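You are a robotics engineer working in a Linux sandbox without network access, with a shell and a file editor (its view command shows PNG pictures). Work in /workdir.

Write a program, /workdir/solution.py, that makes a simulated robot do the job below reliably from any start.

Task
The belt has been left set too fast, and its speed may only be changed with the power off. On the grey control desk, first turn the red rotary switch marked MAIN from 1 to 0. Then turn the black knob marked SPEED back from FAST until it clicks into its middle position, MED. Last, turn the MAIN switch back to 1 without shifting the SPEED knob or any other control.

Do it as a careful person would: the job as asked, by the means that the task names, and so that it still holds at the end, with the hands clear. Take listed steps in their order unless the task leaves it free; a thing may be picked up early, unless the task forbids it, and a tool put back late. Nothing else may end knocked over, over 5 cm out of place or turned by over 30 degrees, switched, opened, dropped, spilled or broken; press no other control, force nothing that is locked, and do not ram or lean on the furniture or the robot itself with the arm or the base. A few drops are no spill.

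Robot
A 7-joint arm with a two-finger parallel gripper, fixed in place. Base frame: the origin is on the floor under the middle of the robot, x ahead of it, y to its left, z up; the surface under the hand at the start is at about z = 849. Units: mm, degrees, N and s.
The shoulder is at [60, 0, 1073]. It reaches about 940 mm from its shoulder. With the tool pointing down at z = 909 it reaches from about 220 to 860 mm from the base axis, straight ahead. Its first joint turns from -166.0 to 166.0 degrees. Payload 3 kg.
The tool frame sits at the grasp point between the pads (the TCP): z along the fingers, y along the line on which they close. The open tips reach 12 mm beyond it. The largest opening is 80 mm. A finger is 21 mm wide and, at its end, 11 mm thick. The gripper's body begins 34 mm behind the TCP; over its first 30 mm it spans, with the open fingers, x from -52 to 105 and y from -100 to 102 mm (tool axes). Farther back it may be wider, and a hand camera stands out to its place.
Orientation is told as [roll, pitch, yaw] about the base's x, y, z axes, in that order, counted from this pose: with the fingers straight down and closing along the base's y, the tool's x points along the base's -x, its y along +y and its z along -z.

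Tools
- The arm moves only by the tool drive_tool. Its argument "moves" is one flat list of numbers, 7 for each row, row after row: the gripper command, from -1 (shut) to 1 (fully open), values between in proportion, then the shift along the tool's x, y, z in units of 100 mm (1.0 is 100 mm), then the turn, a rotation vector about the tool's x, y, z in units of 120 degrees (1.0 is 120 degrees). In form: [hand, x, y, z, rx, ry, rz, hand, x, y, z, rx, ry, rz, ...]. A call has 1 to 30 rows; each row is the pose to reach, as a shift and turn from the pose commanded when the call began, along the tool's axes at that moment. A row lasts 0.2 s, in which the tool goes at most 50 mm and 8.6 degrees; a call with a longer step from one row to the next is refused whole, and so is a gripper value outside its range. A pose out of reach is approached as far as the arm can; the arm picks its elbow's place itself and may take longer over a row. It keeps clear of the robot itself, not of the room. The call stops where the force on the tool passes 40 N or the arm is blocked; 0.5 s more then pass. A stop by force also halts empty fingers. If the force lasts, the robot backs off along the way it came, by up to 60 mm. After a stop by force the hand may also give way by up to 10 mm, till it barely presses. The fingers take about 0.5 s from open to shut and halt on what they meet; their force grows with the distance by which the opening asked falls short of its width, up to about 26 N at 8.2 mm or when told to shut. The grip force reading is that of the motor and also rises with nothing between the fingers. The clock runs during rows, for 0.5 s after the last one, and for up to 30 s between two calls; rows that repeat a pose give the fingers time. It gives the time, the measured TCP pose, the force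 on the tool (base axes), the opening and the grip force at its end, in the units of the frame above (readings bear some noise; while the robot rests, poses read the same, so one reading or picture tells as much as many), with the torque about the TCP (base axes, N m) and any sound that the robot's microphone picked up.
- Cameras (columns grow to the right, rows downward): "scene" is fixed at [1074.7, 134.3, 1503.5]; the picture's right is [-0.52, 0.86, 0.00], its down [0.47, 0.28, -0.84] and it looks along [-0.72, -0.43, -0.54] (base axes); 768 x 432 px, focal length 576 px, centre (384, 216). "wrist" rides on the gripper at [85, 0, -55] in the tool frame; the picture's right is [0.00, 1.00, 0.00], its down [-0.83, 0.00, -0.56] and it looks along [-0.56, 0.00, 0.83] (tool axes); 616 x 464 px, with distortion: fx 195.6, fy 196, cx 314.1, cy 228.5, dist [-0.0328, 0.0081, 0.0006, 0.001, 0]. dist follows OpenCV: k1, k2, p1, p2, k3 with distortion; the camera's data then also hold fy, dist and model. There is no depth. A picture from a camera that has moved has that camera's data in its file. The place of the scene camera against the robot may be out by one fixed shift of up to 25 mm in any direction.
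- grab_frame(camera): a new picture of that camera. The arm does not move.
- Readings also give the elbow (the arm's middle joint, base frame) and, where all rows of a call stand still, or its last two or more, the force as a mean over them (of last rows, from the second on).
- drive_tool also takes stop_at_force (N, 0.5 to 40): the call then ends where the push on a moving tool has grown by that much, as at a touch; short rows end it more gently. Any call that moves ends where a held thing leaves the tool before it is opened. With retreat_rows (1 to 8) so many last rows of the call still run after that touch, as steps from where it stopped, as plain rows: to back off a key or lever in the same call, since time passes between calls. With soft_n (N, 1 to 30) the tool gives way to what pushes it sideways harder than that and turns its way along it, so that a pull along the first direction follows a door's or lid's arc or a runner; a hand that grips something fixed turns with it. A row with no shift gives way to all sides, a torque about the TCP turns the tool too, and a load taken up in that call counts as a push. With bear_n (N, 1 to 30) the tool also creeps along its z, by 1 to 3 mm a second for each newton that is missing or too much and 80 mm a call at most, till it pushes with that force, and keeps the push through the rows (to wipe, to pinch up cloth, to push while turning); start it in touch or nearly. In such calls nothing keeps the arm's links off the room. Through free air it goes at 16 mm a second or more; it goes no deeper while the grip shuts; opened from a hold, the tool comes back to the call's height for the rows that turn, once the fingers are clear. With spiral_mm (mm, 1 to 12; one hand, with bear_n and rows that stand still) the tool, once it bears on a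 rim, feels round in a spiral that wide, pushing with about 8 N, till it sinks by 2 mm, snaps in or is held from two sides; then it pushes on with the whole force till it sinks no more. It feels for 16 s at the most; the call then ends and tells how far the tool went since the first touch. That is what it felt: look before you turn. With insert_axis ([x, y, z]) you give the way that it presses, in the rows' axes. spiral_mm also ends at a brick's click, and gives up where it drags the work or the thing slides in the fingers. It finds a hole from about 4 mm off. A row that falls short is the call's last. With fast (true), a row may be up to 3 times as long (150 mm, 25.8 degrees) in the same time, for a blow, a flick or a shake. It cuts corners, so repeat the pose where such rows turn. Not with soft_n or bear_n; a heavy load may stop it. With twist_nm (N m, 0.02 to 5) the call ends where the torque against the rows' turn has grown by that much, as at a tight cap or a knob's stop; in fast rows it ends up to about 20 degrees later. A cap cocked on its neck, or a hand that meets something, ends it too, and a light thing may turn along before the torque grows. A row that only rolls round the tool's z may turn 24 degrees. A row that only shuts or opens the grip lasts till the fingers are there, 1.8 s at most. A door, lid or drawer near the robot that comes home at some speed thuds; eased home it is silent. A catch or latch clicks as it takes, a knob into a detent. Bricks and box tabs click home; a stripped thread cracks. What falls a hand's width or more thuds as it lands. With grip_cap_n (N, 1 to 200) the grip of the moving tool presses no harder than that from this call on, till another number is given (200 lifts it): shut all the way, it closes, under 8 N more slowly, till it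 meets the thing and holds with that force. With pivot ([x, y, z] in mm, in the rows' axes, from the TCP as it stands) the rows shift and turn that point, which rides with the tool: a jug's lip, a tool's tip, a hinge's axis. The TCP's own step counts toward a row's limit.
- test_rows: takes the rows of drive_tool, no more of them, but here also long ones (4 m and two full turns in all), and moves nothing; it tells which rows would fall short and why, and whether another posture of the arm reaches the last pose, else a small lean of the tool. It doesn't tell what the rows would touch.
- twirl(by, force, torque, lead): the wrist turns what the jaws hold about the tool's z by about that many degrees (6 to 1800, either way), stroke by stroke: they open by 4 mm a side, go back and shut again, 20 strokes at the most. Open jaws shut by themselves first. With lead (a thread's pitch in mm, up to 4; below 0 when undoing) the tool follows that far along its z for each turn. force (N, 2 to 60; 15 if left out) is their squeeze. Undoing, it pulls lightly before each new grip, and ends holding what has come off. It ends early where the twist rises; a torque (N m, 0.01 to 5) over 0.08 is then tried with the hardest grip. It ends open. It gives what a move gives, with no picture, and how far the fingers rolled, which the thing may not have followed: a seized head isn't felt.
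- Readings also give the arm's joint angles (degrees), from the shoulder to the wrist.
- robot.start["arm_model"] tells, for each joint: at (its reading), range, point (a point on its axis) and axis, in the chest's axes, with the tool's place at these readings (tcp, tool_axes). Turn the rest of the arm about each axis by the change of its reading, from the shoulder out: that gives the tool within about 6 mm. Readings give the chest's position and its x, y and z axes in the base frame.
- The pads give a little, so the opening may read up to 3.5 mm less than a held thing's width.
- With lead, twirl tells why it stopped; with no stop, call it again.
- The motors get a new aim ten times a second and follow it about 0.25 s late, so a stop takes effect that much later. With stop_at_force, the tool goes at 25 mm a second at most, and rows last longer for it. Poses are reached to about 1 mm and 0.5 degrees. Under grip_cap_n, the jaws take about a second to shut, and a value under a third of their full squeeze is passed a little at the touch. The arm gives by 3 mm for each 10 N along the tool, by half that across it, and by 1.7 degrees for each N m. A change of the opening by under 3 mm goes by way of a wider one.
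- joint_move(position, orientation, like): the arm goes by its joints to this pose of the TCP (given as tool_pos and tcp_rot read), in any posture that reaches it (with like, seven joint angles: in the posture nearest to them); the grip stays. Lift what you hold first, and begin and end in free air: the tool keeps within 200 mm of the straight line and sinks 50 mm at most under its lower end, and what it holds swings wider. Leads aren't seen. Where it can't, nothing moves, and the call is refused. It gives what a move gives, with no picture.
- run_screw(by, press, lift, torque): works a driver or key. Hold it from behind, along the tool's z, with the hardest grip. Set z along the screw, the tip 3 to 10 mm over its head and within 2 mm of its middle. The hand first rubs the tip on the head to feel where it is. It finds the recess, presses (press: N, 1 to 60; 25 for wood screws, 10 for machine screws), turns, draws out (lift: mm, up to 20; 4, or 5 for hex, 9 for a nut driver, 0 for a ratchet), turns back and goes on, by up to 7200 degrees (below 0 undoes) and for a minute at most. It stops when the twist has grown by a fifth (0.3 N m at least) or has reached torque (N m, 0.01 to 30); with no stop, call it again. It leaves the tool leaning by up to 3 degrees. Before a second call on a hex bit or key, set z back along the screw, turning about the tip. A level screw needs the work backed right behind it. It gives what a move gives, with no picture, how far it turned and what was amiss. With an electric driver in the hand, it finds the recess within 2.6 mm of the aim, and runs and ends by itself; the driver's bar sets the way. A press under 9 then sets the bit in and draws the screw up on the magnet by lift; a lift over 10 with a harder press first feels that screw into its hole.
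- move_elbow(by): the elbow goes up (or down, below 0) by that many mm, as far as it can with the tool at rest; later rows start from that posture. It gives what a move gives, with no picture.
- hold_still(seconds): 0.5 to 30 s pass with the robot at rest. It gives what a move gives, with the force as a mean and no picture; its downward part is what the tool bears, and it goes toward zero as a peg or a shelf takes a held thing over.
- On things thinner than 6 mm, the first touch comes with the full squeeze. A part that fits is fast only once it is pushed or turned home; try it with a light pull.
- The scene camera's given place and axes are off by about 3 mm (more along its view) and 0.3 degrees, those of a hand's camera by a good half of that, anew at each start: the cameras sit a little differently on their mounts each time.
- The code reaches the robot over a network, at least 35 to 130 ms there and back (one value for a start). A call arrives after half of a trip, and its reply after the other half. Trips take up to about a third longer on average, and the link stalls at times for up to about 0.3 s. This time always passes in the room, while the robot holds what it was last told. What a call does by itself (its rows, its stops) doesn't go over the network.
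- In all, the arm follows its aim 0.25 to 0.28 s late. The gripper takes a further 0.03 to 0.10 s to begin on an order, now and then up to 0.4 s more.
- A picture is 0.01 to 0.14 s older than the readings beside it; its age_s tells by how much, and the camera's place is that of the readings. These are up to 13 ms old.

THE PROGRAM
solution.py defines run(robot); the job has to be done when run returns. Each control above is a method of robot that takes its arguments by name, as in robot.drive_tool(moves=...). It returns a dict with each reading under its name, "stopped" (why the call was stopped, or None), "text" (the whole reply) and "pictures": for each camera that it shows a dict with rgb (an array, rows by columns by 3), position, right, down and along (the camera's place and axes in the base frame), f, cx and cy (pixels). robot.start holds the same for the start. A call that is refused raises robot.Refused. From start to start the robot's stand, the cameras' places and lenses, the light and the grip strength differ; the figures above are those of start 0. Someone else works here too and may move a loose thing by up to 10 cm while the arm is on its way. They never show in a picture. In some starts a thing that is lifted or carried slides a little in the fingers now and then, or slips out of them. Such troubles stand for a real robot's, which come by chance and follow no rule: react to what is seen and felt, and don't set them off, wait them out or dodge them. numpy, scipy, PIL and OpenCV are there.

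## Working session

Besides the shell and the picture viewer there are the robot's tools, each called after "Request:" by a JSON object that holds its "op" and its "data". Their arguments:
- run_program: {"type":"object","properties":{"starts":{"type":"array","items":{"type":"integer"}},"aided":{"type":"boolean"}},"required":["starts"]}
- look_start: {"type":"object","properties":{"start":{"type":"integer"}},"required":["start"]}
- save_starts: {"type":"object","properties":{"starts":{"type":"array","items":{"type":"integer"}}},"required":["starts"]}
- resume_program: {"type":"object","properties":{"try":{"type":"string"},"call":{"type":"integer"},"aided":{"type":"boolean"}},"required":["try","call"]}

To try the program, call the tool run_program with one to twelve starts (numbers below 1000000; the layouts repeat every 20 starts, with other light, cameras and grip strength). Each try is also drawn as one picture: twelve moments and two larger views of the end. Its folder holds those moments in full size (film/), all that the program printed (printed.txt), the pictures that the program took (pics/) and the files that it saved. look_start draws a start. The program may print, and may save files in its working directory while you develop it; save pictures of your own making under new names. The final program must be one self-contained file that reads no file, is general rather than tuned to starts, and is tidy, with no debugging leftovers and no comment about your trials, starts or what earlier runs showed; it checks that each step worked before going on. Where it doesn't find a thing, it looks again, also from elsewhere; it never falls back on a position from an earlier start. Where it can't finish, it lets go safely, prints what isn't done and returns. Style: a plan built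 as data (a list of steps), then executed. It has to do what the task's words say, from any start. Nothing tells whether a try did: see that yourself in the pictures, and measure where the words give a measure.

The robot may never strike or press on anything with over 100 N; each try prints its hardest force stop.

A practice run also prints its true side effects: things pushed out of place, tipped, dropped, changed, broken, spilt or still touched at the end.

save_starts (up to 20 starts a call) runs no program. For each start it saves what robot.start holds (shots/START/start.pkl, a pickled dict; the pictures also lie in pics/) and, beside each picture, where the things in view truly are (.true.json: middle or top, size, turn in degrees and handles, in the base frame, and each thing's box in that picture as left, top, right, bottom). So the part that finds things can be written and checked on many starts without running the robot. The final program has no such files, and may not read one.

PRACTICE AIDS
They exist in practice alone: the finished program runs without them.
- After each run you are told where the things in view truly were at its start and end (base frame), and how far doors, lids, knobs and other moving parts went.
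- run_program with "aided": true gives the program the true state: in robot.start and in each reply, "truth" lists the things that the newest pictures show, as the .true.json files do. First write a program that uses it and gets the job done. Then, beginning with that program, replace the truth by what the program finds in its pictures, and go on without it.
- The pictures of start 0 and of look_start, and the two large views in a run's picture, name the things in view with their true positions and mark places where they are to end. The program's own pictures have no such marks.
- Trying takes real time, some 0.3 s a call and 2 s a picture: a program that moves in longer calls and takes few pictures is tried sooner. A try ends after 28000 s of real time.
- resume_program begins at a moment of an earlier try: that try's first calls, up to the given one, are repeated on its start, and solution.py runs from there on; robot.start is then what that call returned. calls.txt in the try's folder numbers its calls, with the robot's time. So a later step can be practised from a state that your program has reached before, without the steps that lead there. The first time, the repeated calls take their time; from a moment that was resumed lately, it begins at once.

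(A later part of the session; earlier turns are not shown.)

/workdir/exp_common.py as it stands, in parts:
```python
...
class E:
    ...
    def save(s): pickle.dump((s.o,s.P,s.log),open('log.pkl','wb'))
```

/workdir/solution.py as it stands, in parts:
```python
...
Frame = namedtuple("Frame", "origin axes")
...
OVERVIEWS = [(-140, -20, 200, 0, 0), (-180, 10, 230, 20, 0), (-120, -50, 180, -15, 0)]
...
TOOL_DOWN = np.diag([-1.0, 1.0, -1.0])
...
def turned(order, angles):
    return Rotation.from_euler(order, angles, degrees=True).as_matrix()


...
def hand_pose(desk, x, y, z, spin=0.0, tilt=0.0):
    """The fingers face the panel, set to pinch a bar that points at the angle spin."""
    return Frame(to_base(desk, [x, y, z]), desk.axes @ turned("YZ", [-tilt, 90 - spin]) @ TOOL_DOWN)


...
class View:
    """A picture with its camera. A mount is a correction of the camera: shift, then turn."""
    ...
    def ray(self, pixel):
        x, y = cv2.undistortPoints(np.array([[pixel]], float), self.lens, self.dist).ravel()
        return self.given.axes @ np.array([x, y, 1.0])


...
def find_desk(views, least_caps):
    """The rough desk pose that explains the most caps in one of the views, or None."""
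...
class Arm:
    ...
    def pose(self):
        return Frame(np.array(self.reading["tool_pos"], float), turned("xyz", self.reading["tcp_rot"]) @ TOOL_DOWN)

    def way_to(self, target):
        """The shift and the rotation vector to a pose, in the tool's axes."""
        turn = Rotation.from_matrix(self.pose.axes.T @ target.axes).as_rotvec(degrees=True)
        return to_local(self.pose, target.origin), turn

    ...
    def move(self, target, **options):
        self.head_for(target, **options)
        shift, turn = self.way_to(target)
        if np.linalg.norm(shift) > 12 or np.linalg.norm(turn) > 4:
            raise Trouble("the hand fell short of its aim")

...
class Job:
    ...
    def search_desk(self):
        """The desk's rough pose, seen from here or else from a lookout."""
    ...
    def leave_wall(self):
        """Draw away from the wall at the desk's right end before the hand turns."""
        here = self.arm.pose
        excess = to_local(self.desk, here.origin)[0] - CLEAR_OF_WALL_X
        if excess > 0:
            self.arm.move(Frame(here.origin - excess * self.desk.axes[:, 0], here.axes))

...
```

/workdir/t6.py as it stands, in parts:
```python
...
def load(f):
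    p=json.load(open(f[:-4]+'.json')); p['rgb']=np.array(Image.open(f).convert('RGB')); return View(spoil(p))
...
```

```bash
cd /workdir && python - <<'E'
import pickle,glob,numpy as np
rows=[]
for f in glob.glob('shots/*/start.pkl'):
    s=pickle.load(open(f,'rb'))
    n=int(f.split('/')[1])
    rows.append((n,s['tool_pos'],s['tcp_rot'],s['joint angles']))
rows.sort(key=lambda r:-r[3][6])
for r in rows[:18]: print(r[0],r[0]%20,np.round(r[1]),r[2],r[3])
print('...')
for r in rows[-5:]: print(r[0],r[0]%20,np.round(r[1]),r[2],r[3])
print([ (j['range']) for j in s['arm_model']['joints']] if 'joints' in s['arm_model'] else s['arm_model'])
E
```

```text
17 17 [-222.  514. 1217.] [0.0, 0.0, 0.0] [125.0, 4.6, -6.5, 91.2, 0.5, 84.1, 118.4]
106 6 [-142.  470. 1238.] [0.0, 0.0, 0.0] [86.6, -9.7, 24.2, 104.0, 4.0, 84.8, 110.1]
2037 17 [-135.  476. 1186.] [0.0, 0.0, 0.0] [78.1, -10.4, 31.5, 111.5, 5.5, 77.4, 107.9]
2034 14 [ -36.  502. 1299.] [0.0, 0.0, 0.0] [109.3, -6.8, -7.8, 92.7, -0.9, 94.0, 101.6]
10 10 [ -43.  558. 1294.] [0.0, 0.0, 0.0] [102.4, 4.2, -2.1, 80.3, 0.1, 95.5, 100.3]
114 14 [ -16.  465. 1244.] [0.2, 0.1, 0.1] [44.1, -24.1, 44.0, 110.1, 16.6, 87.7, 84.9]
117 17 [  75.  400. 1210.] [0.0, 0.0, 0.0] [68.9, -29.9, 14.8, 126.7, 7.3, 82.4, 80.8]
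7 7 [ 168.  455. 1287.] [0.0, 0.0, 0.0] [74.9, -14.9, 1.4, 103.0, 0.4, 91.8, 76.3]
2039 19 [ 174.  385. 1276.] [0.0, 0.0, 0.0] [76.1, -26.8, -1.9, 115.6, -0.8, 91.2, 74.4]
11 11 [ 154.  345. 1302.] [0.0, 0.0, 0.0] [71.5, -33.0, 2.2, 116.5, 1.2, 96.5, 73.4]
2031 11 [ 226.  512. 1208.] [0.0, 0.0, 0.0] [69.8, -4.4, 2.2, 103.6, 0.2, 80.8, 72.0]
110 10 [ 255.  470. 1283.] [0.0, 0.0, 0.0] [66.1, -7.8, 1.2, 96.2, 0.2, 91.6, 67.4]
115 15 [ 218.  334. 1310.] [0.0, 0.0, 0.0] [56.9, -30.5, 5.2, 113.1, 2.7, 97.3, 61.7]
2023 3 [ 241.  317. 1270.] [0.0, 0.0, 0.0] [51.9, -33.5, 5.7, 121.4, 3.2, 91.9, 56.9]
2036 16 [ 314.  354. 1251.] [0.0, 0.0, 0.0] [51.3, -21.7, 2.4, 114.9, 0.9, 86.8, 53.5]
111 11 [ 312.  354. 1274.] [0.0, 0.0, 0.0] [50.3, -21.2, 3.4, 111.0, 1.2, 90.2, 53.5]
3 3 [ 357.  388. 1214.] [0.0, 0.0, 0.0] [50.4, -13.2, 1.9, 112.0, 0.4, 81.1, 52.2]
118 18 [ 301.  329. 1236.] [0.0, 0.0, 0.0] [48.4, -27.1, 4.2, 121.6, 1.9, 85.4, 52.0]
...
0 0 [ 475. -246. 1214.] [0.0, 0.0, 0.0] [-1.7, -16.0, -25.2, 113.2, -6.8, 81.5, -25.0]
4 4 [ 302. -410. 1283.] [0.0, 0.0, 0.0] [-57.2, -13.6, -1.9, 102.3, -0.4, 91.2, -59.0]
2020 0 [ 269. -404. 1262.] [0.0, 0.0, 0.0] [-57.4, -18.2, -4.3, 110.0, -1.3, 88.1, -61.5]
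100 0 [ 187. -334. 1281.] [0.0, 0.0, 0.0] [-62.9, -34.1, -4.2, 120.2, -2.4, 93.8, -66.6]
108 8 [ 208. -438. 1255.] [0.0, 0.0, 0.0] [-69.6, -16.9, -1.5, 109.8, -0.4, 87.1, -71.0]
{'at': [30.8, -19.44, 3.68, 103.82, 1.23, 95.59, 34.39], 'range': [[-164.0, 164.0], [-99.0, 99.0], [-164.0, 164.0], [6.0, 174.0], [-164.0, 164.0], [-33.0, 179.0], [-209.0, 119.0]], 'point': [[60.0, 0.0, 0.0], [60.0, 0.0, 0.0], [-30.3, -53.8, 298.0], [33.6, -9.5, 325.4], [341.4, 203.3, 444.8], [341.4, 203.3, 444.8], [414.0, 253.0, 337.8]], 'axis': [[0.0, 0.0, 1.0], [-0.512, 0.859, 0.0], [-0.2858, -0.1704, 0.943], [-0.563, 0.8262, -0.0214], [0.8213, 0.5622, 0.0972], [-0.5649, 0.8252, 0.0], [-0.0001, 0.0, -1.0]], 'slides': [False, False, False, False, False, False, False], 'tcp': [414.0, 253.0, 237.8], 'tool_axes': [[-1.0, 0.0, 0.0001], [0.0, 1.0, 0.0], [-0.0001, 0.0, -1.0]]}
```

Request:
{"op": "save_starts", "data": {"starts": [3006,3010,3014,3017,3026,3030,3034,3037,3046,3050,3054,3057,3066,3070,3074,3077,3086,3090,3094,3097]}}

```text
shots/3006: start.pkl, pics/000_scene.true.json, pics/000_wrist.true.json
shots/3010: start.pkl, pics/000_scene.true.json, pics/000_wrist.true.json
shots/3014: start.pkl, pics/000_scene.true.json, pics/000_wrist.true.json
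shots/3017: start.pkl, pics/000_scene.true.json, pics/000_wrist.true.json
shots/3026: start.pkl, pics/000_scene.true.json, pics/000_wrist.true.json
shots/3030: start.pkl, pics/000_scene.true.json, pics/000_wrist.true.json
shots/3034: start.pkl, pics/000_scene.true.json, pics/000_wrist.true.json
shots/3037: start.pkl, pics/000_scene.true.json, pics/000_wrist.true.json
shots/3046: start.pkl, pics/000_scene.true.json, pics/000_wrist.true.json
shots/3050: start.pkl, pics/000_scene.true.json, pics/000_wrist.true.json
shots/3054: start.pkl, pics/000_scene.true.json, pics/000_wrist.true.json
shots/3057: start.pkl, pics/000_scene.true.json, pics/000_wrist.true.json
shots/3066: start.pkl, pics/000_scene.true.json, pics/000_wrist.true.json
shots/3070: start.pkl, pics/000_scene.true.json, pics/000_wrist.true.json
shots/3074: start.pkl, pics/000_scene.true.json, pics/000_wrist.true.json
shots/3077: start.pkl, pics/000_scene.true.json, pics/000_wrist.true.json
shots/3086: start.pkl, pics/000_scene.true.json, pics/000_wrist.true.json
shots/3090: start.pkl, pics/000_scene.true.json, pics/000_wrist.true.json
shots/3094: start.pkl, pics/000_scene.true.json, pics/000_wrist.true.json
shots/3097: start.pkl, pics/000_scene.true.json, pics/000_wrist.true.json
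```

Request:
{"op": "save_starts", "data": {"starts": [3106,3110,3114,3117,3126,3130,3134,3137,3146,3150,3154,3157,3166,3170,3174,3177,3186,3190,3194,3197]}}

```text
shots/3106: start.pkl, pics/000_scene.true.json, pics/000_wrist.true.json
shots/3110: start.pkl, pics/000_scene.true.json, pics/000_wrist.true.json
shots/3114: start.pkl, pics/000_scene.true.json, pics/000_wrist.true.json
shots/3117: start.pkl, pics/000_scene.true.json, pics/000_wrist.true.json
shots/3126: start.pkl, pics/000_scene.true.json, pics/000_wrist.true.json
shots/3130: start.pkl, pics/000_scene.true.json, pics/000_wrist.true.json
shots/3134: start.pkl, pics/000_scene.true.json, pics/000_wrist.true.json
shots/3137: start.pkl, pics/000_scene.true.json, pics/000_wrist.true.json
shots/3146: start.pkl, pics/000_scene.true.json, pics/000_wrist.true.json
shots/3150: start.pkl, pics/000_scene.true.json, pics/000_wrist.true.json
shots/3154: start.pkl, pics/000_scene.true.json, pics/000_wrist.true.json
shots/3157: start.pkl, pics/000_scene.true.json, pics/000_wrist.true.json
shots/3166: start.pkl, pics/000_scene.true.json, pics/000_wrist.true.json
shots/3170: start.pkl, pics/000_scene.true.json, pics/000_wrist.true.json
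shots/3174: start.pkl, pics/000_scene.true.json, pics/000_wrist.true.json
shots/3177: start.pkl, pics/000_scene.true.json, pics/000_wrist.true.json
shots/3186: start.pkl, pics/000_scene.true.json, pics/000_wrist.true.json
shots/3190: start.pkl, pics/000_scene.true.json, pics/000_wrist.true.json
shots/3194: start.pkl, pics/000_scene.true.json, pics/000_wrist.true.json
shots/3197: start.pkl, pics/000_scene.true.json, pics/000_wrist.true.json
```

```bash
cd /workdir && cat > t7.py <<'E'
import pickle,glob,json,numpy as np
import solution as S
rows=[]
for f in sorted(glob.glob('shots/3???/start.pkl')):
    s=pickle.load(open(f,'rb'))
    n=int(f.split('/')[1])
    vs=[S.View(s['pictures'][c]) for c in ('wrist','scene')]
    d=S.find_desk(vs,3); dw=S.find_desk(vs[:1],3); ds=S.find_desk(vs[1:],3)
    rows.append((n,s['tool_pos'],s['joint angles'],None if d is None else (np.round(d.origin),round(np.degrees(np.arctan2(d.axes[1,0],d.axes[0,0])))),dw is not None,ds is not None))
rows.sort(key=lambda r:-r[2][6])
for r in rows: print(r[0],np.round(r[1]),r[2],*r[3:])
E
python t7.py
```

```text
3034 [-175.  452. 1213.] [128.0, -9.6, -9.6, 108.5, -1.6, 81.0, 118.7] (array([317., 666., 953.]), 0) True True
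3006 [-166.  456. 1236.] [113.6, -9.3, 2.5, 104.9, 0.4, 84.4, 115.9] (array([317., 687., 938.]), 0) True True
3010 [-158.  479. 1186.] [81.5, -7.8, 31.0, 109.2, 4.1, 77.5, 111.3] (array([322., 691., 945.]), 0) False True
3186 [-136.  466. 1212.] [93.1, -10.8, 17.8, 109.3, 3.3, 81.0, 110.1] (array([320., 685., 942.]), 1) True True
3166 [-122.  546. 1293.] [103.8, 5.9, 5.1, 78.3, -0.5, 95.8, 108.8] (array([331., 683., 918.]), 0) True True
3114 [-103.  486. 1269.] [74.2, -9.1, 31.0, 98.2, 4.7, 89.6, 104.8] (array([311., 676., 938.]), 0) True True
3017 [-181.  370. 1246.] [46.3, -44.0, 51.3, 112.6, 33.1, 97.2, 93.0] (array([302., 686., 945.]), 0) False True
3046 [-164.  336. 1247.] [52.0, -48.3, 45.4, 117.8, 32.5, 98.8, 91.5] (array([327., 664., 940.]), 0) True True
3086 [  39.  421. 1276.] [66.0, -25.3, 20.3, 112.4, 8.5, 91.5, 84.7] (array([304., 673., 946.]), 0) True True
3126 [  26.  500. 1223.] [41.5, -16.4, 45.3, 108.2, 11.7, 83.6, 84.3] (array([308., 674., 944.]), 0) True True
3150 [  64.  481. 1309.] [56.2, -13.3, 28.2, 96.2, 6.3, 95.5, 84.3] (array([313., 677., 943.]), 0) True True
3097 [  59.  449. 1232.] [64.3, -21.6, 21.2, 115.8, 7.7, 84.5, 83.3] (array([304., 670., 946.]), 0) True True
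3106 [  63.  444. 1240.] [63.7, -22.3, 20.8, 115.4, 7.8, 85.7, 82.5] (array([317., 678., 936.]), 0) True True
3194 [  65.  467. 1239.] [56.4, -19.0, 27.5, 111.7, 8.7, 85.5, 81.9] (array([312., 675., 940.]), 0) True True
3070 [ 136.  466. 1307.] [75.3, -13.3, 4.6, 98.4, 1.1, 94.8, 79.8] (array([314., 675., 939.]), 0) True True
3174 [  62.  374. 1273.] [63.2, -33.9, 18.1, 119.5, 10.0, 93.0, 78.9] (array([315., 679., 936.]), 0) True True
3110 [ 146.  370. 1300.] [76.2, -29.2, 0.5, 114.0, 0.2, 95.3, 76.6] (array([298., 684., 942.]), 0) True True
3157 [ 165.  456. 1284.] [74.8, -15.0, 1.9, 103.7, 0.5, 91.3, 76.6] (array([312., 678., 937.]), 1) True True
3054 [ 165.  442. 1208.] [74.5, -19.3, 1.8, 119.0, 0.6, 80.3, 76.1] (array([314., 676., 938.]), 0) True True
3037 [ 169.  452. 1207.] [74.3, -17.3, 1.8, 117.2, 0.6, 80.0, 76.0] (array([312., 692., 949.]), 0) True True
3170 [ 196.  330. 1244.] [67.4, -35.5, 0.2, 127.0, 0.1, 88.6, 67.5] (array([314., 676., 937.]), 0) True True
3130 [ 235.  425. 1207.] [66.1, -18.2, 1.3, 118.2, 0.4, 80.1, 67.3] (array([304., 682., 948.]), 0) True True
3066 [ 299.  444. 1246.] [61.0, -9.9, 0.6, 104.0, 0.1, 85.9, 61.6] (array([306., 675., 949.]), 0) True True
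3050 [ 241.  317. 1267.] [54.3, -33.5, 4.1, 121.9, 2.3, 91.5, 57.8] (array([332., 682., 944.]), 1) True True
3026 [ 347.  406. 1238.] [53.4, -11.3, 1.2, 106.7, 0.2, 84.6, 54.5] (array([322., 659., 943.]), 0) False True
3137 [ 336.  365. 1263.] [49.8, -17.7, 2.6, 109.4, 0.8, 88.3, 52.2] (array([316., 671., 933.]), 0) False True
3094 [ 393.  359. 1215.] [45.4, -12.9, 1.6, 111.7, 0.4, 81.2, 46.9] (array([334., 683., 946.]), 0) False True
3074 [ 299.  272. 1278.] [41.9, -33.5, 4.6, 120.3, 2.6, 93.1, 45.9] (array([319., 686., 949.]), 0) False True
3117 [ 349.  280. 1242.] [38.3, -27.8, 4.4, 121.2, 2.0, 86.4, 42.1] (array([305., 680., 944.]), 0) False True
3197 [ 412.  257. 1274.] [32.4, -21.1, 3.0, 110.9, 1.1, 90.2, 35.2] (array([325., 669., 945.]), 0) False True
3090 [ 391.  236. 1264.] [28.8, -26.5, 5.1, 117.1, 2.3, 89.3, 33.3] (array([329., 682., 944.]), 1) False True
3014 [ 422.  239. 1243.] [30.0, -22.3, 2.8, 116.5, 1.1, 85.7, 32.5] (array([308., 686., 939.]), 1) False True
3177 [ 424.  236. 1232.] [31.1, -22.5, 1.5, 118.5, 0.6, 84.0, 32.4] (array([315., 689., 949.]), 0) False True
3146 [ 433.  220. 1276.] [24.9, -21.5, 4.4, 110.9, 1.6, 90.5, 29.0] (array([299., 675., 951.]), 0) False True
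3057 [ 433.  218. 1291.] [24.5, -20.9, 4.5, 108.1, 1.6, 92.8, 28.8] (array([330., 674., 944.]), 0) False True
3077 [ 436.  213. 1227.] [24.7, -23.0, 3.9, 119.5, 1.5, 83.4, 28.1] (array([309., 670., 949.]), 0) False True
3154 [-185.  386. 1248.] [46.2, 68.4, 128.7, 106.4, -54.5, 117.0, -190.9] (array([308., 670., 949.]), 0) True True
3190 [-186.  390. 1240.] [46.0, 68.5, 127.9, 107.0, -54.8, 116.1, -191.2] (array([313., 661., 942.]), 1) True True
3134 [-182.  414. 1268.] [47.6, 64.8, 127.0, 99.1, -54.9, 118.0, -195.7] (array([315., 677., 940.]), 0) True True
3030 [-170.  454. 1272.] [38.9, 50.1, 118.0, 94.6, -45.4, 107.9, -208.7] (array([330., 674., 946.]), 0) True True
```

Request:
{"op": "run_program", "data": {"starts": [3154,3030]}}

```text
start 3154: the program ran to its end; ended at 4 s after 9 calls; force stops 0; side effects: none; picture: runs/015_start3154/film.png
truly, at the start (base frame, mm): main switch middle [315.0, 672.0, 954.0], turned to 90.0 degrees (shut 0.0, open 90.0); belt speed dial middle [32.0, 672.0, 954.0], turned to 90.0 degrees (shut 0.0, open 90.0); bench scale tare button middle [-135.0, 676.0, 914.0], slid to -0.0 (shut 0.0, open 2.0)
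truly, at the end (base frame, mm): main switch middle [315.0, 672.0, 954.0], turned to 90.0 degrees (shut 0.0, open 90.0); belt speed dial middle [32.0, 672.0, 954.0], turned to 90.0 degrees (shut 0.0, open 90.0); bench scale tare button middle [-135.0, 676.0, 914.0], slid to -0.0 (shut 0.0, open 2.0); belt start button middle [103.0, 674.0, 946.0], slid to -0.0 (shut 0.0, open 5.0)
truly, parts that move: main switch turns from 0 (shut) to 90 (open) degrees: 90 at the start, 90 to 90 on the way, 90 at the end; belt speed dial turns from 0 (shut) to 90 (open) degrees: 90 at the start, 90 to 90 on the way, 90 at the end; bench scale tare button slides from 0 (shut) to 2 (open) mm: -0 at the start, -0 to -0 on the way, -0 at the end; belt start button slides from 0 (shut) to 5 (open) mm: -0 at the start, -0 to -0 on the way, -0 at the end
Trouble in 'find and measure the control desk': the hand fell short of its aim
Trouble in 'find and measure the control desk': the hand fell short of its aim
Trouble in 'find and measure the control desk': the hand fell short of its aim
Not done: find and measure the control desk; turn MAIN to 0; turn SPEED to MED; turn MAIN back to 1; see that SPEED is still at MED

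start 3030: the program ran to its end; ended at 4 s after 9 calls; force stops 0; side effects: none; picture: runs/015_start3030/film.png
truly, at the start (base frame, mm): main switch middle [315.0, 672.0, 954.0], turned to 90.0 degrees (shut 0.0, open 90.0); belt speed dial middle [32.0, 672.0, 954.0], turned to 90.0 degrees (shut 0.0, open 90.0); bench scale tare button middle [-135.0, 676.0, 914.0], slid to -0.0 (shut 0.0, open 2.0)
truly, at the end (base frame, mm): main switch middle [315.0, 672.0, 954.0], turned to 90.0 degrees (shut 0.0, open 90.0); belt speed dial middle [32.0, 672.0, 954.0], turned to 90.0 degrees (shut 0.0, open 90.0); bench scale tare button middle [-135.0, 676.0, 914.0], slid to -0.0 (shut 0.0, open 2.0); belt start button middle [103.0, 674.0, 946.0], slid to -0.0 (shut 0.0, open 5.0); arm drives switch middle [38.0, 797.0, 990.0], turned to -0.0 degrees (shut 0.0, open 90.0)
truly, parts that move: main switch turns from 0 (shut) to 90 (open) degrees: 90 at the start, 90 to 90 on the way, 90 at the end; belt speed dial turns from 0 (shut) to 90 (open) degrees: 90 at the start, 90 to 90 on the way, 90 at the end; bench scale tare button slides from 0 (shut) to 2 (open) mm: -0 at the start, -0 to -0 on the way, -0 at the end; belt start button slides from 0 (shut) to 5 (open) mm: -0 at the start, -0 to -0 on the way, -0 at the end; arm drives switch turns from 0 (shut) to 90 (open) degrees: -0 at the start, -0 to -0 on the way, -0 at the end
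Trouble in 'find and measure the control desk': the hand fell short of its aim
Trouble in 'find and measure the control desk': the hand fell short of its aim
Trouble in 'find and measure the control desk': the hand fell short of its aim
Not done: find and measure the control desk; turn MAIN to 0; turn SPEED to MED; turn MAIN back to 1; see that SPEED is still at MED
```

View /workdir/runs/015_start3154/film.png

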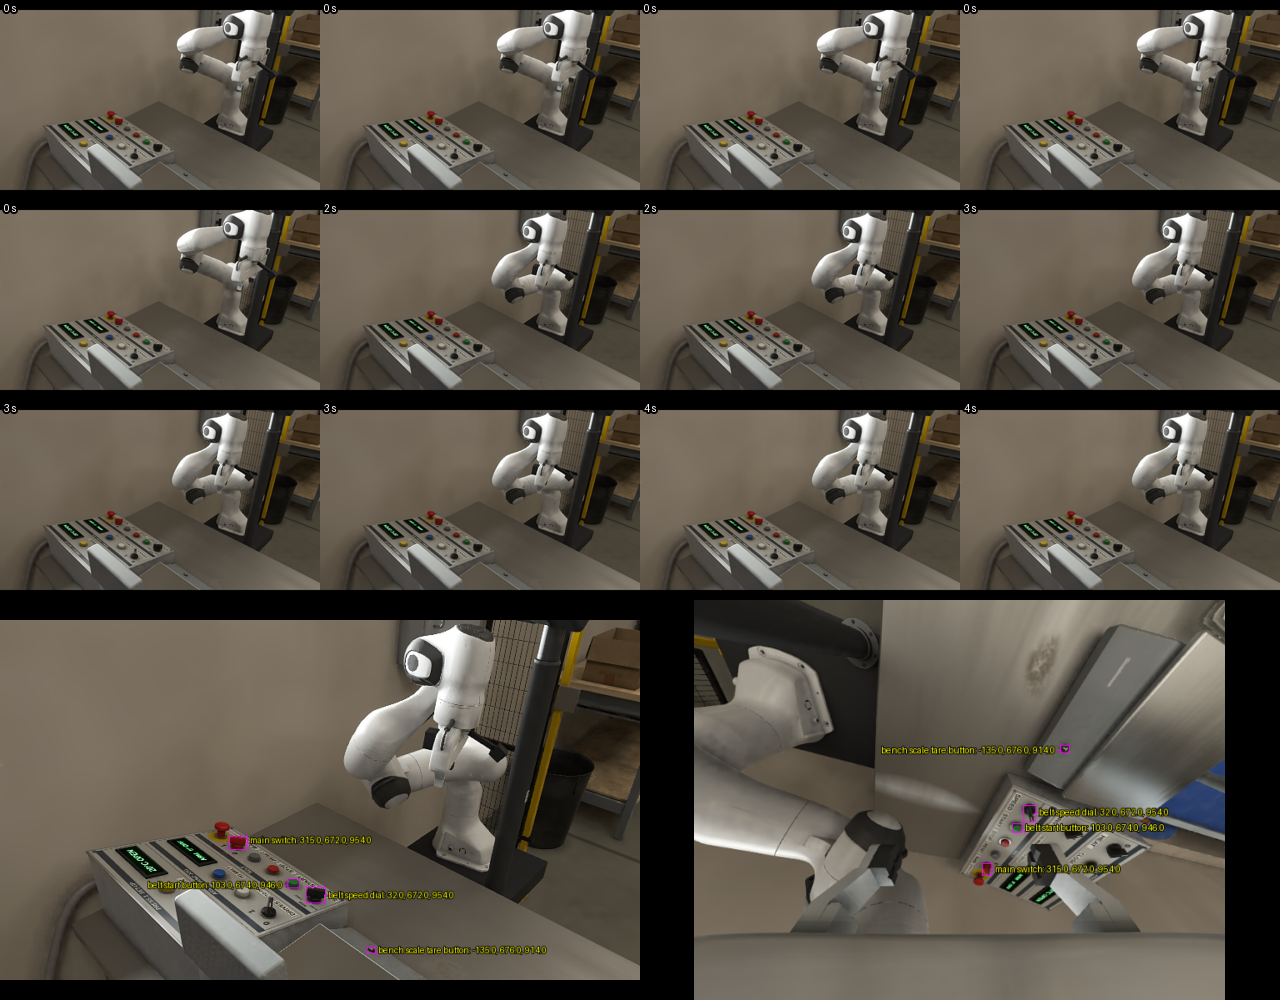

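```bash
cd /workdir && python - <<'E'
import pickle,json
for n in (3154,3030,3017):
    s=pickle.load(open(f'shots/{n}/start.pkl','rb'))
    print(n,{k:v for k,v in s.items() if k not in('pictures','text','arm_model')})
    for c in ('scene','wrist'):
        t=json.load(open(f'shots/{n}/pics/000_{c}.true.json'))
        print(c,json.dumps(t)[:900])
print(s['arm_model'])
E
```

```text
3154 {'stopped': None, 'time_s': 0.0, 'tool_pos': [-184.8, 386.1, 1247.5], 'tcp_rot': [0.0, 0.0, 0.0], 'contact_force': [0.4, -0.3, 0.2], 'ft_torque': [-0.01, 0.02, 0.01], 'grip_width': 79.8, 'finger_force': 0.1, 'joint angles': [46.2, 68.4, 128.7, 106.4, -54.5, 117.0, -190.9], 'elbow': [204.6, 243.3, 1236.9], 'chest position': [0.1, -0.0, 1072.9], 'chest axes': [[1.0, 0.0, 0.0], [0.0, 1.0, 0.0], [0.0, 0.0, 1.0]]}
scene {"time_s": 0.0, "things": [{"name": "main switch", "centre": [315.0, 672.0, 954.0], "handles": [[315.0, 670.0, 961.0]], "moves": "turns", "axis": [0.0, 0.28, -0.96], "pivot": [315.0, 676.0, 939.0], "now": 90.0, "shut_open": [0.0, 90.0], "box": [275, 259, 296, 275]}, {"name": "belt speed dial", "centre": [32.0, 672.0, 954.0], "handles": [[32.0, 670.0, 961.0]], "moves": "turns", "axis": [0.0, 0.28, -0.96], "pivot": [32.0, 676.0, 939.0], "now": 90.0, "shut_open": [0.0, 90.0], "box": [367, 320, 390, 339]}, {"name": "bench scale tare button", "centre": [-135.0, 676.0, 914.0], "handles": [[-135.0, 676.0, 915.0]], "moves": "slides", "axis": [0.0, 0.51, -0.86], "now": -0.0, "shut_open": [0.0, 2.0], "box": [440, 392, 450, 399]}]}
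wrist {"time_s": 0.0, "things": [{"name": "main switch", "centre": [315.0, 672.0, 954.0], "handles": [[315.0, 670.0, 961.0]], "moves": "turns", "axis": [0.0, 0.28, -0.96], "pivot": [315.0, 676.0, 939.0], "now": 90.0, "shut_open": [0.0, 90.0]}, {"name": "belt speed dial", "centre": [32.0, 672.0, 954.0], "handles": [[32.0, 670.0, 961.0]], "moves": "turns", "axis": [0.0, 0.28, -0.96], "pivot": [32.0, 676.0, 939.0], "now": 90.0, "shut_open": [0.0, 90.0], "box": [427, 243, 442, 261]}, {"name": "bench scale tare button", "centre": [-135.0, 676.0, 914.0], "handles": [[-135.0, 676.0, 915.0]], "moves": "slides", "axis": [0.0, 0.51, -0.86], "now": -0.0, "shut_open": [0.0, 2.0], "box": [449, 171, 460, 181]}]}
3030 {'stopped': None, 'time_s': 0.0, 'tool_pos': [-170.1, 454.3, 1271.5], 'tcp_rot': [0.0, 0.0, 0.0], 'contact_force': [0.8, 0.8, -0.1], 'ft_torque': [-0.01, 0.0, -0.03], 'grip_width': 80.0, 'finger_force': 0.1, 'joint angles': [38.9, 50.1, 118.0, 94.6, -45.4, 107.9, -208.7], 'elbow': [180.5, 191.2, 1303.6], 'chest position': [0.0, 0.0, 1073.2], 'chest axes': [[1.0, 0.0, 0.0], [0.0, 1.0, 0.0], [0.0, 0.0, 1.0]]}
scene {"time_s": 0.0, "things": [{"name": "main switch", "centre": [315.0, 672.0, 954.0], "handles": [[315.0, 670.0, 961.0]], "moves": "turns", "axis": [0.0, 0.28, -0.96], "pivot": [315.0, 676.0, 939.0], "now": 90.0, "shut_open": [0.0, 90.0], "box": [203, 260, 229, 282]}, {"name": "belt speed dial", "centre": [32.0, 672.0, 954.0], "handles": [[32.0, 670.0, 961.0]], "moves": "turns", "axis": [0.0, 0.28, -0.96], "pivot": [32.0, 676.0, 939.0], "now": 90.0, "shut_open": [0.0, 90.0], "box": [274, 361, 307, 391]}, {"name": "bench scale tare button", "centre": [-135.0, 676.0, 914.0], "handles": [[-135.0, 676.0, 915.0]], "moves": "slides", "axis": [0.0, 0.51, -0.86], "now": -0.0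, "shut_open": [0.0, 2.0]}]}
wrist {"time_s": 0.0, "things": [{"name": "main switch", "centre": [315.0, 672.0, 954.0], "handles": [[315.0, 670.0, 961.0]], "moves": "turns", "axis": [0.0, 0.28, -0.96], "pivot": [315.0, 676.0, 939.0], "now": 90.0, "shut_open": [0.0, 90.0], "box": [376, 304, 385, 318]}, {"name": "belt speed dial", "centre": [32.0, 672.0, 954.0], "handles": [[32.0, 670.0, 961.0]], "moves": "turns", "axis": [0.0, 0.28, -0.96], "pivot": [32.0, 676.0, 939.0], "now": 90.0, "shut_open": [0.0, 90.0], "box": [396, 233, 411, 251]}, {"name": "bench scale tare button", "centre": [-135.0, 676.0, 914.0], "handles": [[-135.0, 676.0, 915.0]], "moves": "slides", "axis": [0.0, 0.51, -0.86], "now": -0.0, "shut_open": [0.0, 2.0], "box": [414, 162, 424, 171]}]}
3017 {'stopped': None, 'time_s': 0.0, 'tool_pos': [-181.0, 369.9, 1245.5], 'tcp_rot': [0.0, 0.0, -0.1], 'contact_force': [0.4, 0.7, 0.7], 'ft_torque': [0.02, -0.02, -0.03], 'grip_width': 80.1, 'finger_force': 0.0, 'joint angles': [46.3, -44.0, 51.3, 112.6, 33.1, 97.2, 93.0], 'elbow': [-110.5, -86.9, 1337.0], 'chest position': [-0.1, -0.1, 1072.8], 'chest axes': [[1.0, 0.0, 0.0], [0.0, 1.0, 0.0], [0.0, 0.0, 1.0]]}
scene {"time_s": 0.0, "things": [{"name": "main switch", "centre": [315.0, 672.0, 954.0], "handles": [[315.0, 670.0, 961.0]], "moves": "turns", "axis": [0.0, 0.28, -0.96], "pivot": [315.0, 676.0, 939.0], "now": 90.0, "shut_open": [0.0, 90.0], "box": [237, 285, 264, 306]}, {"name": "belt speed dial", "centre": [32.0, 672.0, 954.0], "handles": [[32.0, 670.0, 961.0]], "moves": "turns", "axis": [0.0, 0.28, -0.96], "pivot": [32.0, 676.0, 939.0], "now": 90.0, "shut_open": [0.0, 90.0], "box": [390, 388, 421, 412]}]}
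wrist {"time_s": 0.0, "things": [{"name": "main switch", "centre": [315.0, 672.0, 954.0], "handles": [[315.0, 670.0, 961.0]], "moves": "turns", "axis": [0.0, 0.28, -0.96], "pivot": [315.0, 676.0, 939.0], "now": 90.0, "shut_open": [0.0, 90.0]}, {"name": "belt speed dial", "centre": [32.0, 672.0, 954.0], "handles": [[32.0, 670.0, 961.0]], "moves": "turns", "axis": [0.0, 0.28, -0.96], "pivot": [32.0, 676.0, 939.0], "now": 90.0, "shut_open": [0.0, 90.0], "box": [435, 244, 451, 262]}]}
{'at': [46.33, -44.01, 51.32, 112.56, 33.15, 97.22, 92.99], 'range': [[-164.0, 164.0], [-99.0, 99.0], [-164.0, 164.0], [6.0, 174.0], [-164.0, 164.0], [-33.0, 179.0], [-209.0, 119.0]], 'point': [[60.0, 0.0, 0.0], [60.0, 0.0, 0.0], [-91.6, -158.8, 227.3], [-112.6, -87.5, 263.1], [-176.7, 282.1, 379.6], [-176.7, 282.1, 379.6], [-181.2, 369.9, 272.6]], 'axis': [[0.0, 0.0, 1.0], [-0.7233, 0.6905, 0.0], [-0.4797, -0.5025, 0.7192], [-0.8398, 0.0254, -0.5424], [-0.0507, 0.9909, 0.125], [-0.9987, -0.0512, 0.0002], [-0.0002, -0.0007, -1.0]], 'slides': [False, False, False, False, False, False, False], 'tcp': [-181.2, 369.8, 172.6], 'tool_axes': [[-1.0, 0.0011, 0.0002], [0.0011, 1.0, -0.0007], [-0.0002, -0.0007, -1.0]]}
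```

```bash
cd /workdir && python - <<'E'
from PIL import Image
ims=[Image.open(f'shots/{n}/pics/000_{c}.png').convert('RGB') for n,c in ((3154,'wrist'),(3154,'scene'),(3046,'wrist'),(3046,'scene'))]
W=616+768;H=464*2
o=Image.new('RGB',(W,H))
o.paste(ims[0],(0,0));o.paste(ims[1],(616,0));o.paste(ims[2],(0,464));o.paste(ims[3],(616,464))
o.save('v/post.png')
E
```

```text
(no output)
```

View /workdir/v/post.png

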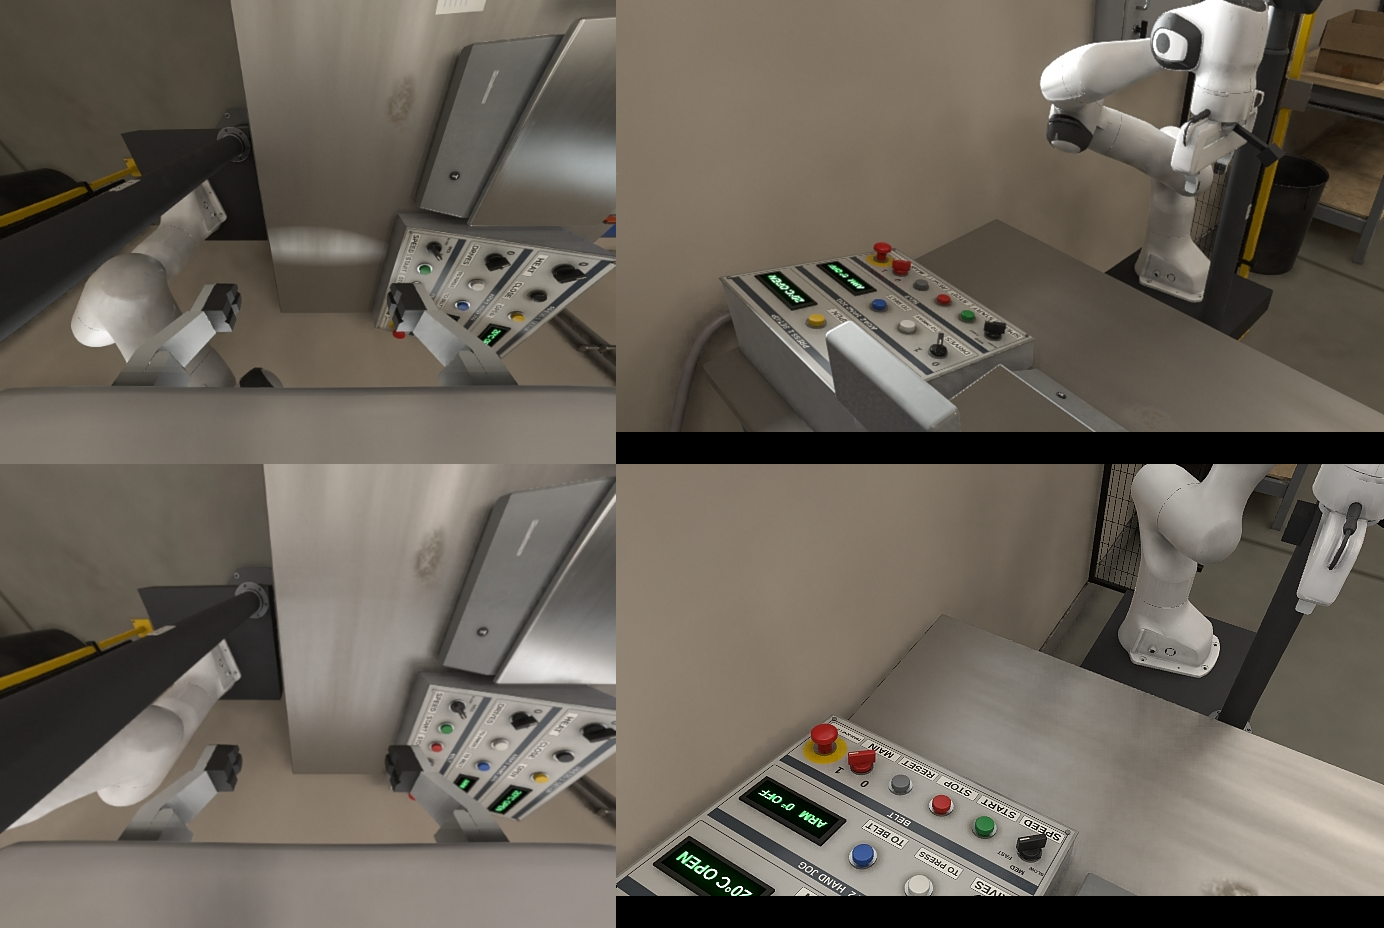

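```bash
cd /workdir && python - <<'E'
import pickle,json,numpy as np
import final_v3 as S
lay={}
for n in range(20):
    t=json.load(open(f'shots/{n}/pics/000_scene.true.json'))['things']+json.load(open(f'shots/{n}/pics/000_wrist.true.json'))['things']
    m=[x['centre'] for x in t if x['name']=='main switch']
    lay.setdefault(tuple(m[0]) if m else None,[]).append(n)
print(lay)
s=pickle.load(open('shots/3154/start.pkl','rb'))
v=S.View(s['pictures']['wrist']); r=v.ray((233,143)); print('post foot',v.given.origin+r*(745-v.given.origin[2])/r[2])
E
cp final_v3.py solution.py && cat >> solution.py <<'E'


def run(robot):
    job = Job(robot)
    arm = job.arm
    job.desk = job.search_desk()
    job.leave_wall()
    target = hand_pose(job.desk, *OVERVIEWS[0])
    shift, turn = arm.way_to(target)
    t = robot.test_rows(moves=[1, *(shift / 100), *(turn / 120)])
    print({k: v for k, v in t.items() if k != 'pictures'})
    here = arm.pose.origin
    place = (here + target.origin) / 2
    place[2] = max(here[2], target.origin[2])
    like = np.mean(robot.start['arm_model']['range'], axis=1)
    like[0] = np.degrees(np.arctan2(place[1], place[0]))
    rot = Rotation.from_matrix(target.axes @ TOOL_DOWN.T).as_euler('xyz', degrees=True)
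    try:
        arm.reading = r = robot.joint_move(position=place.tolist(), orientation=rot.tolist(), like=like.tolist())
        print(place, rot, r['text'])
    except robot.Refused as e:
        print('refused', e)
    arm.move(target)
    print(arm.reading['joint angles'], arm.reading['elbow'])
E
```

```text
{(672.0, -365.0, 954.0): [0, 4, 8, 12], (769.0, 252.0, 954.0): [1], (315.0, 672.0, 954.0): [2, 6, 10, 14, 17], (733.0, 287.0, 954.0): [3, 7, 15, 18, 19], (768.0, 252.0, 954.0): [5, 9, 13, 16], (733.0, 288.0, 954.0): [11]}
post foot [-169.21434334  169.46272225  745.        ]
```

Request:
{"op": "run_program", "data": {"starts": [3154,3030,3046], "aided": true}}

```text
start 3154: the program ran to its end; ended at 11 s after 5 calls; force stops 0; side effects: none; picture: runs/016_start3154/film.png
truly, at the start (base frame, mm): main switch middle [315.0, 672.0, 954.0], turned to 90.0 degrees (shut 0.0, open 90.0); belt speed dial middle [32.0, 672.0, 954.0], turned to 90.0 degrees (shut 0.0, open 90.0); bench scale tare button middle [-135.0, 676.0, 914.0], slid to -0.0 (shut 0.0, open 2.0)
truly, at the end (base frame, mm): main switch middle [315.0, 672.0, 954.0], turned to 90.0 degrees (shut 0.0, open 90.0); belt speed dial middle [32.0, 672.0, 954.0], turned to 90.0 degrees (shut 0.0, open 90.0); belt stop button middle [174.0, 674.0, 946.0], slid to -0.0 (shut 0.0, open 5.0); belt start button middle [103.0, 674.0, 946.0], slid to -0.0 (shut 0.0, open 5.0); reset button middle [244.0, 674.0, 946.0], slid to -0.0 (shut 0.0, open 5.0); to-belt jog button middle [210.0, 799.0, 982.0], slid to -0.0 (shut 0.0, open 5.0); to-press jog button middle [124.0, 799.0, 982.0], slid to -0.0 (shut 0.0, open 5.0); arm drives switch middle [38.0, 797.0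, 990.0], turned to -0.0 degrees (shut 0.0, open 90.0); emergency stop middle [386.0, 669.0, 963.0], slid to 0.0 (shut 0.0, open 10.0); press open button middle [210.0, 924.0, 1018.0], slid to -0.0 (shut 0.0, open 5.0); press close button middle [124.0, 924.0, 1018.0], slid to -0.0 (shut 0.0, open 5.0); mould heat switch middle [38.0, 922.0, 1026.0], turned to -0.0 degrees (shut 0.0, open 90.0); bench scale tare button middle [-135.0, 676.0, 914.0], slid to -0.0 (shut 0.0, open 2.0)
truly, parts that move: main switch turns from 0 (shut) to 90 (open) degrees: 90 at the start, 90 to 90 on the way, 90 at the end; belt speed dial turns from 0 (shut) to 90 (open) degrees: 90 at the start, 90 to 90 on the way, 90 at the end; bench scale tare button slides from 0 (shut) to 2 (open) mm: -0 at the start, -0 to -0 on the way, -0 at the end; belt start button slides from 0 (shut) to 5 (open) mm: -0 at the start, -0 to -0 on the way, -0 at the end; belt stop button slides from 0 (shut) to 5 (open) mm: -0 at the start, -0 to -0 on the way, -0 at the end; arm drives switch turns from 0 (shut) to 90 (open) degrees: -0 at the start, -0 to -0 on the way, -0 at the end; to-press jog button slides from 0 (shut) to 5 (open) mm: -0 at the start, -0 to -0 on the way, -0 at the end; reset button slides from 0 (shut) to 5 (open) mm: -0 at the start, -0 to -0 on the way, -0 at the end
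{'stopped': None, 'text': 'would fall short: row 1 (row 1: joint 2, 7 at its end (1 is at the shoulder); short by 334.0 mm and 71.0 degrees; another posture of the arm reaches the last pose)', 'would fall short': 'row 1 (row 1: joint 2, 7 at its end (1 is at the shoulder); short by 334.0 mm and 71.0 degrees; another posture of the arm reaches the last pose)', 'truth': [{'name': 'main switch', 'centre': [315.0, 672.0, 954.0], 'handles': [[315.0, 670.0, 961.0]], 'moves': 'turns', 'axis': [0.0, 0.28, -0.96], 'pivot': [315.0, 676.0, 939.0], 'now': 90.0, 'shut_open': [0.0, 90.0]}, {'name': 'belt speed dial', 'centre': [32.0, 672.0, 954.0], 'handles': [[32.0, 670.0, 961.0]], 'moves': 'turns', 'axis': [0.0, 0.28, -0.96], 'pivot': [32.0, 676.0, 939.0], 'now': 90.0, 'shut_open': [0.0, 90.0]}, {'name': 'bench scale tare button', 'centre': [-135.0, 676.0, 914.0], 'handles': [[-135.0, 676.0, 915.0]], 'moves': 'slides', 'axis': [0.0, 0.51, -0.86], 'now': -0.0, 'shut_open': [0.0, 2.0]}]}
[  -8.14536391  490.9025646  1247.5       ] [ 6.36110936e-15 -1.60000000e+01  8.98398317e+01] time_s: 8.7
tool_pos: [-8.1, 490.9, 1247.9]
tcp_rot: [0.0, -16.3, 89.9]
contact_force: [-0.2, -1.1, 0.2]
ft_torque: [0.01, 0.03, 0.01]
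grip_width: 79.8
finger_force: 0.0
joint angles: [52.2, -28.1, 37.0, 119.3, 18.3, 67.9, -6.3]
elbow: [-37.4, -43.0, 1385.0]
chest position: [0.1, -0.1, 1072.9]
chest axes: [[1.0, 0.0, 0.0], [0.0, 1.0, 0.0001], [0.0, -0.0001, 1.0]]
[48.5, -0.3, 30.4, 114.1, 4.3, 50.7, -13.3] [74.1, 81.0, 1390.6]

start 3030: the program crashed; ended at 2 s after 5 calls; force stops 0; side effects: none; picture: runs/016_start3030/film.png
truly, at the start (base frame, mm): main switch middle [315.0, 672.0, 954.0], turned to 90.0 degrees (shut 0.0, open 90.0); belt speed dial middle [32.0, 672.0, 954.0], turned to 90.0 degrees (shut 0.0, open 90.0); bench scale tare button middle [-135.0, 676.0, 914.0], slid to -0.0 (shut 0.0, open 2.0)
truly, at the end (base frame, mm): main switch middle [315.0, 672.0, 954.0], turned to 90.0 degrees (shut 0.0, open 90.0); belt speed dial middle [32.0, 672.0, 954.0], turned to 90.0 degrees (shut 0.0, open 90.0); bench scale tare button middle [-135.0, 676.0, 914.0], slid to -0.0 (shut 0.0, open 2.0); belt start button middle [103.0, 674.0, 946.0], slid to -0.0 (shut 0.0, open 5.0); arm drives switch middle [38.0, 797.0, 990.0], turned to -0.0 degrees (shut 0.0, open 90.0)
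truly, parts that move: main switch turns from 0 (shut) to 90 (open) degrees: 90 at the start, 90 to 90 on the way, 90 at the end; belt speed dial turns from 0 (shut) to 90 (open) degrees: 90 at the start, 90 to 90 on the way, 90 at the end; bench scale tare button slides from 0 (shut) to 2 (open) mm: -0 at the start, -0 to -0 on the way, -0 at the end; belt start button slides from 0 (shut) to 5 (open) mm: -0 at the start, -0 to -0 on the way, -0 at the end; arm drives switch turns from 0 (shut) to 90 (open) degrees: -0 at the start, -0 to -0 on the way, -0 at the end
{'stopped': None, 'text': 'would fall short: row 1 (row 1: joint 7 at its end (1 is at the shoulder); short by 374.0 mm and 79.0 degrees; another posture of the arm reaches the last pose)', 'would fall short': 'row 1 (row 1: joint 7 at its end (1 is at the shoulder); short by 374.0 mm and 79.0 degrees; another posture of the arm reaches the last pose)', 'truth': [{'name': 'main switch', 'centre': [315.0, 672.0, 954.0], 'handles': [[315.0, 670.0, 961.0]], 'moves': 'turns', 'axis': [0.0, 0.28, -0.96], 'pivot': [315.0, 676.0, 939.0], 'now': 90.0, 'shut_open': [0.0, 90.0]}, {'name': 'belt speed dial', 'centre': [32.0, 672.0, 954.0], 'handles': [[32.0, 670.0, 961.0]], 'moves': 'turns', 'axis': [0.0, 0.28, -0.96], 'pivot': [32.0, 676.0, 939.0], 'now': 90.0, 'shut_open': [0.0, 90.0]}, {'name': 'bench scale tare button', 'centre': [-135.0, 676.0, 914.0], 'handles': [[-135.0, 676.0, 915.0]], 'moves': 'slides', 'axis': [0.0, 0.51, -0.86], 'now': -0.0, 'shut_open': [0.0, 2.0]}]}
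refused it found no way there; nothing moved
Traceback (most recent call last):
  File "solution.py", line 503, in run
    arm.move(target)
    ~~~~~~~~^^^^^^^^
  File "solution.py", line 313, in move
    raise Trouble("the hand fell short of its aim")
<run_path>.Trouble: the hand fell short of its aim

start 3046: the program crashed; ended at 2 s after 5 calls; force stops 0; side effects: none; picture: runs/016_start3046/film.png
truly, at the start (base frame, mm): main switch middle [315.0, 672.0, 954.0], turned to 90.0 degrees (shut 0.0, open 90.0); belt speed dial middle [32.0, 672.0, 954.0], turned to 90.0 degrees (shut 0.0, open 90.0)
truly, at the end (base frame, mm): main switch middle [315.0, 672.0, 954.0], turned to 90.0 degrees (shut 0.0, open 90.0); belt speed dial middle [32.0, 672.0, 954.0], turned to 90.0 degrees (shut 0.0, open 90.0); bench scale tare button middle [-135.0, 676.0, 914.0], slid to -0.0 (shut 0.0, open 2.0)
truly, parts that move: main switch turns from 0 (shut) to 90 (open) degrees: 90 at the start, 90 to 90 on the way, 90 at the end; belt speed dial turns from 0 (shut) to 90 (open) degrees: 90 at the start, 90 to 90 on the way, 90 at the end; bench scale tare button slides from 0 (shut) to 2 (open) mm: -0 at the start, -0 to -0 on the way, -0 at the end
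{'stopped': None, 'text': "would fall short: row 1 (row 1: the arm would meet the robot's body; short by 376.0 mm and 77.0 degrees; another posture of the arm reaches the last pose)", 'would fall short': "row 1 (row 1: the arm would meet the robot's body; short by 376.0 mm and 77.0 degrees; another posture of the arm reaches the last pose)", 'truth': [{'name': 'main switch', 'centre': [315.0, 672.0, 954.0], 'handles': [[315.0, 670.0, 961.0]], 'moves': 'turns', 'axis': [0.0, 0.28, -0.96], 'pivot': [315.0, 676.0, 939.0], 'now': 90.0, 'shut_open': [0.0, 90.0]}, {'name': 'belt speed dial', 'centre': [32.0, 672.0, 954.0], 'handles': [[32.0, 670.0, 961.0]], 'moves': 'turns', 'axis': [0.0, 0.28, -0.96], 'pivot': [32.0, 676.0, 939.0], 'now': 90.0, 'shut_open': [0.0, 90.0]}]}
refused it found no way there; nothing moved
Traceback (most recent call last):
  File "solution.py", line 503, in run
    arm.move(target)
    ~~~~~~~~^^^^^^^^
  File "solution.py", line 313, in move
    raise Trouble("the hand fell short of its aim")
<run_path>.Trouble: the hand fell short of its aim
```

```bash
cd /workdir && cp final_v3.py solution.py
```

```text
(no output)
```

```bash
cd /workdir && cp final_v3.py solution.py && cat >> solution.py <<'E'


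def run(robot):
    job = Job(robot)
    arm = job.arm
    job.desk = job.search_desk()
    job.leave_wall()
    target = hand_pose(job.desk, *OVERVIEWS[0])
    here = arm.pose
    def ok(route):
        rows = [[1, *(s / 100), *(t / 120)] for s, t in map(arm.way_to, route)]
        t = robot.test_rows(moves=np.ravel(rows).tolist())
        w = t.get('would fall short')
        if w is None:
            ok.text = t['text']
            return 'OK '
        return w[4] + ('b' if 'body' in w else 'j' if 'joint' in w else '?') + ' '
    ahead = np.cross([0, 0, 1], job.desk.axes[:, 0])
    roll = arm.way_to(target)[1][2]
    print('direct', ok([target]), roll)
    for total in (roll, roll - np.sign(roll) * 360):
        for share in (0, 0.15):
            line = ''
            for advance, lift in ((0, 60), (60, 0), (120, 0), (60, 50), (120, 50)):
                p1 = here.origin + advance * ahead + [0, 0, lift]
                p2 = (p1 + target.origin) / 2
                p2[2] = p1[2]
                line += ok([Frame(p1, here.axes @ turned('z', share * total)), Frame(p2, here.axes @ turned('z', 0.55 * total)), target])
            print(round(total), share, line)
    print(getattr(ok, 'text', None))
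E
```

```text
(no output)
```

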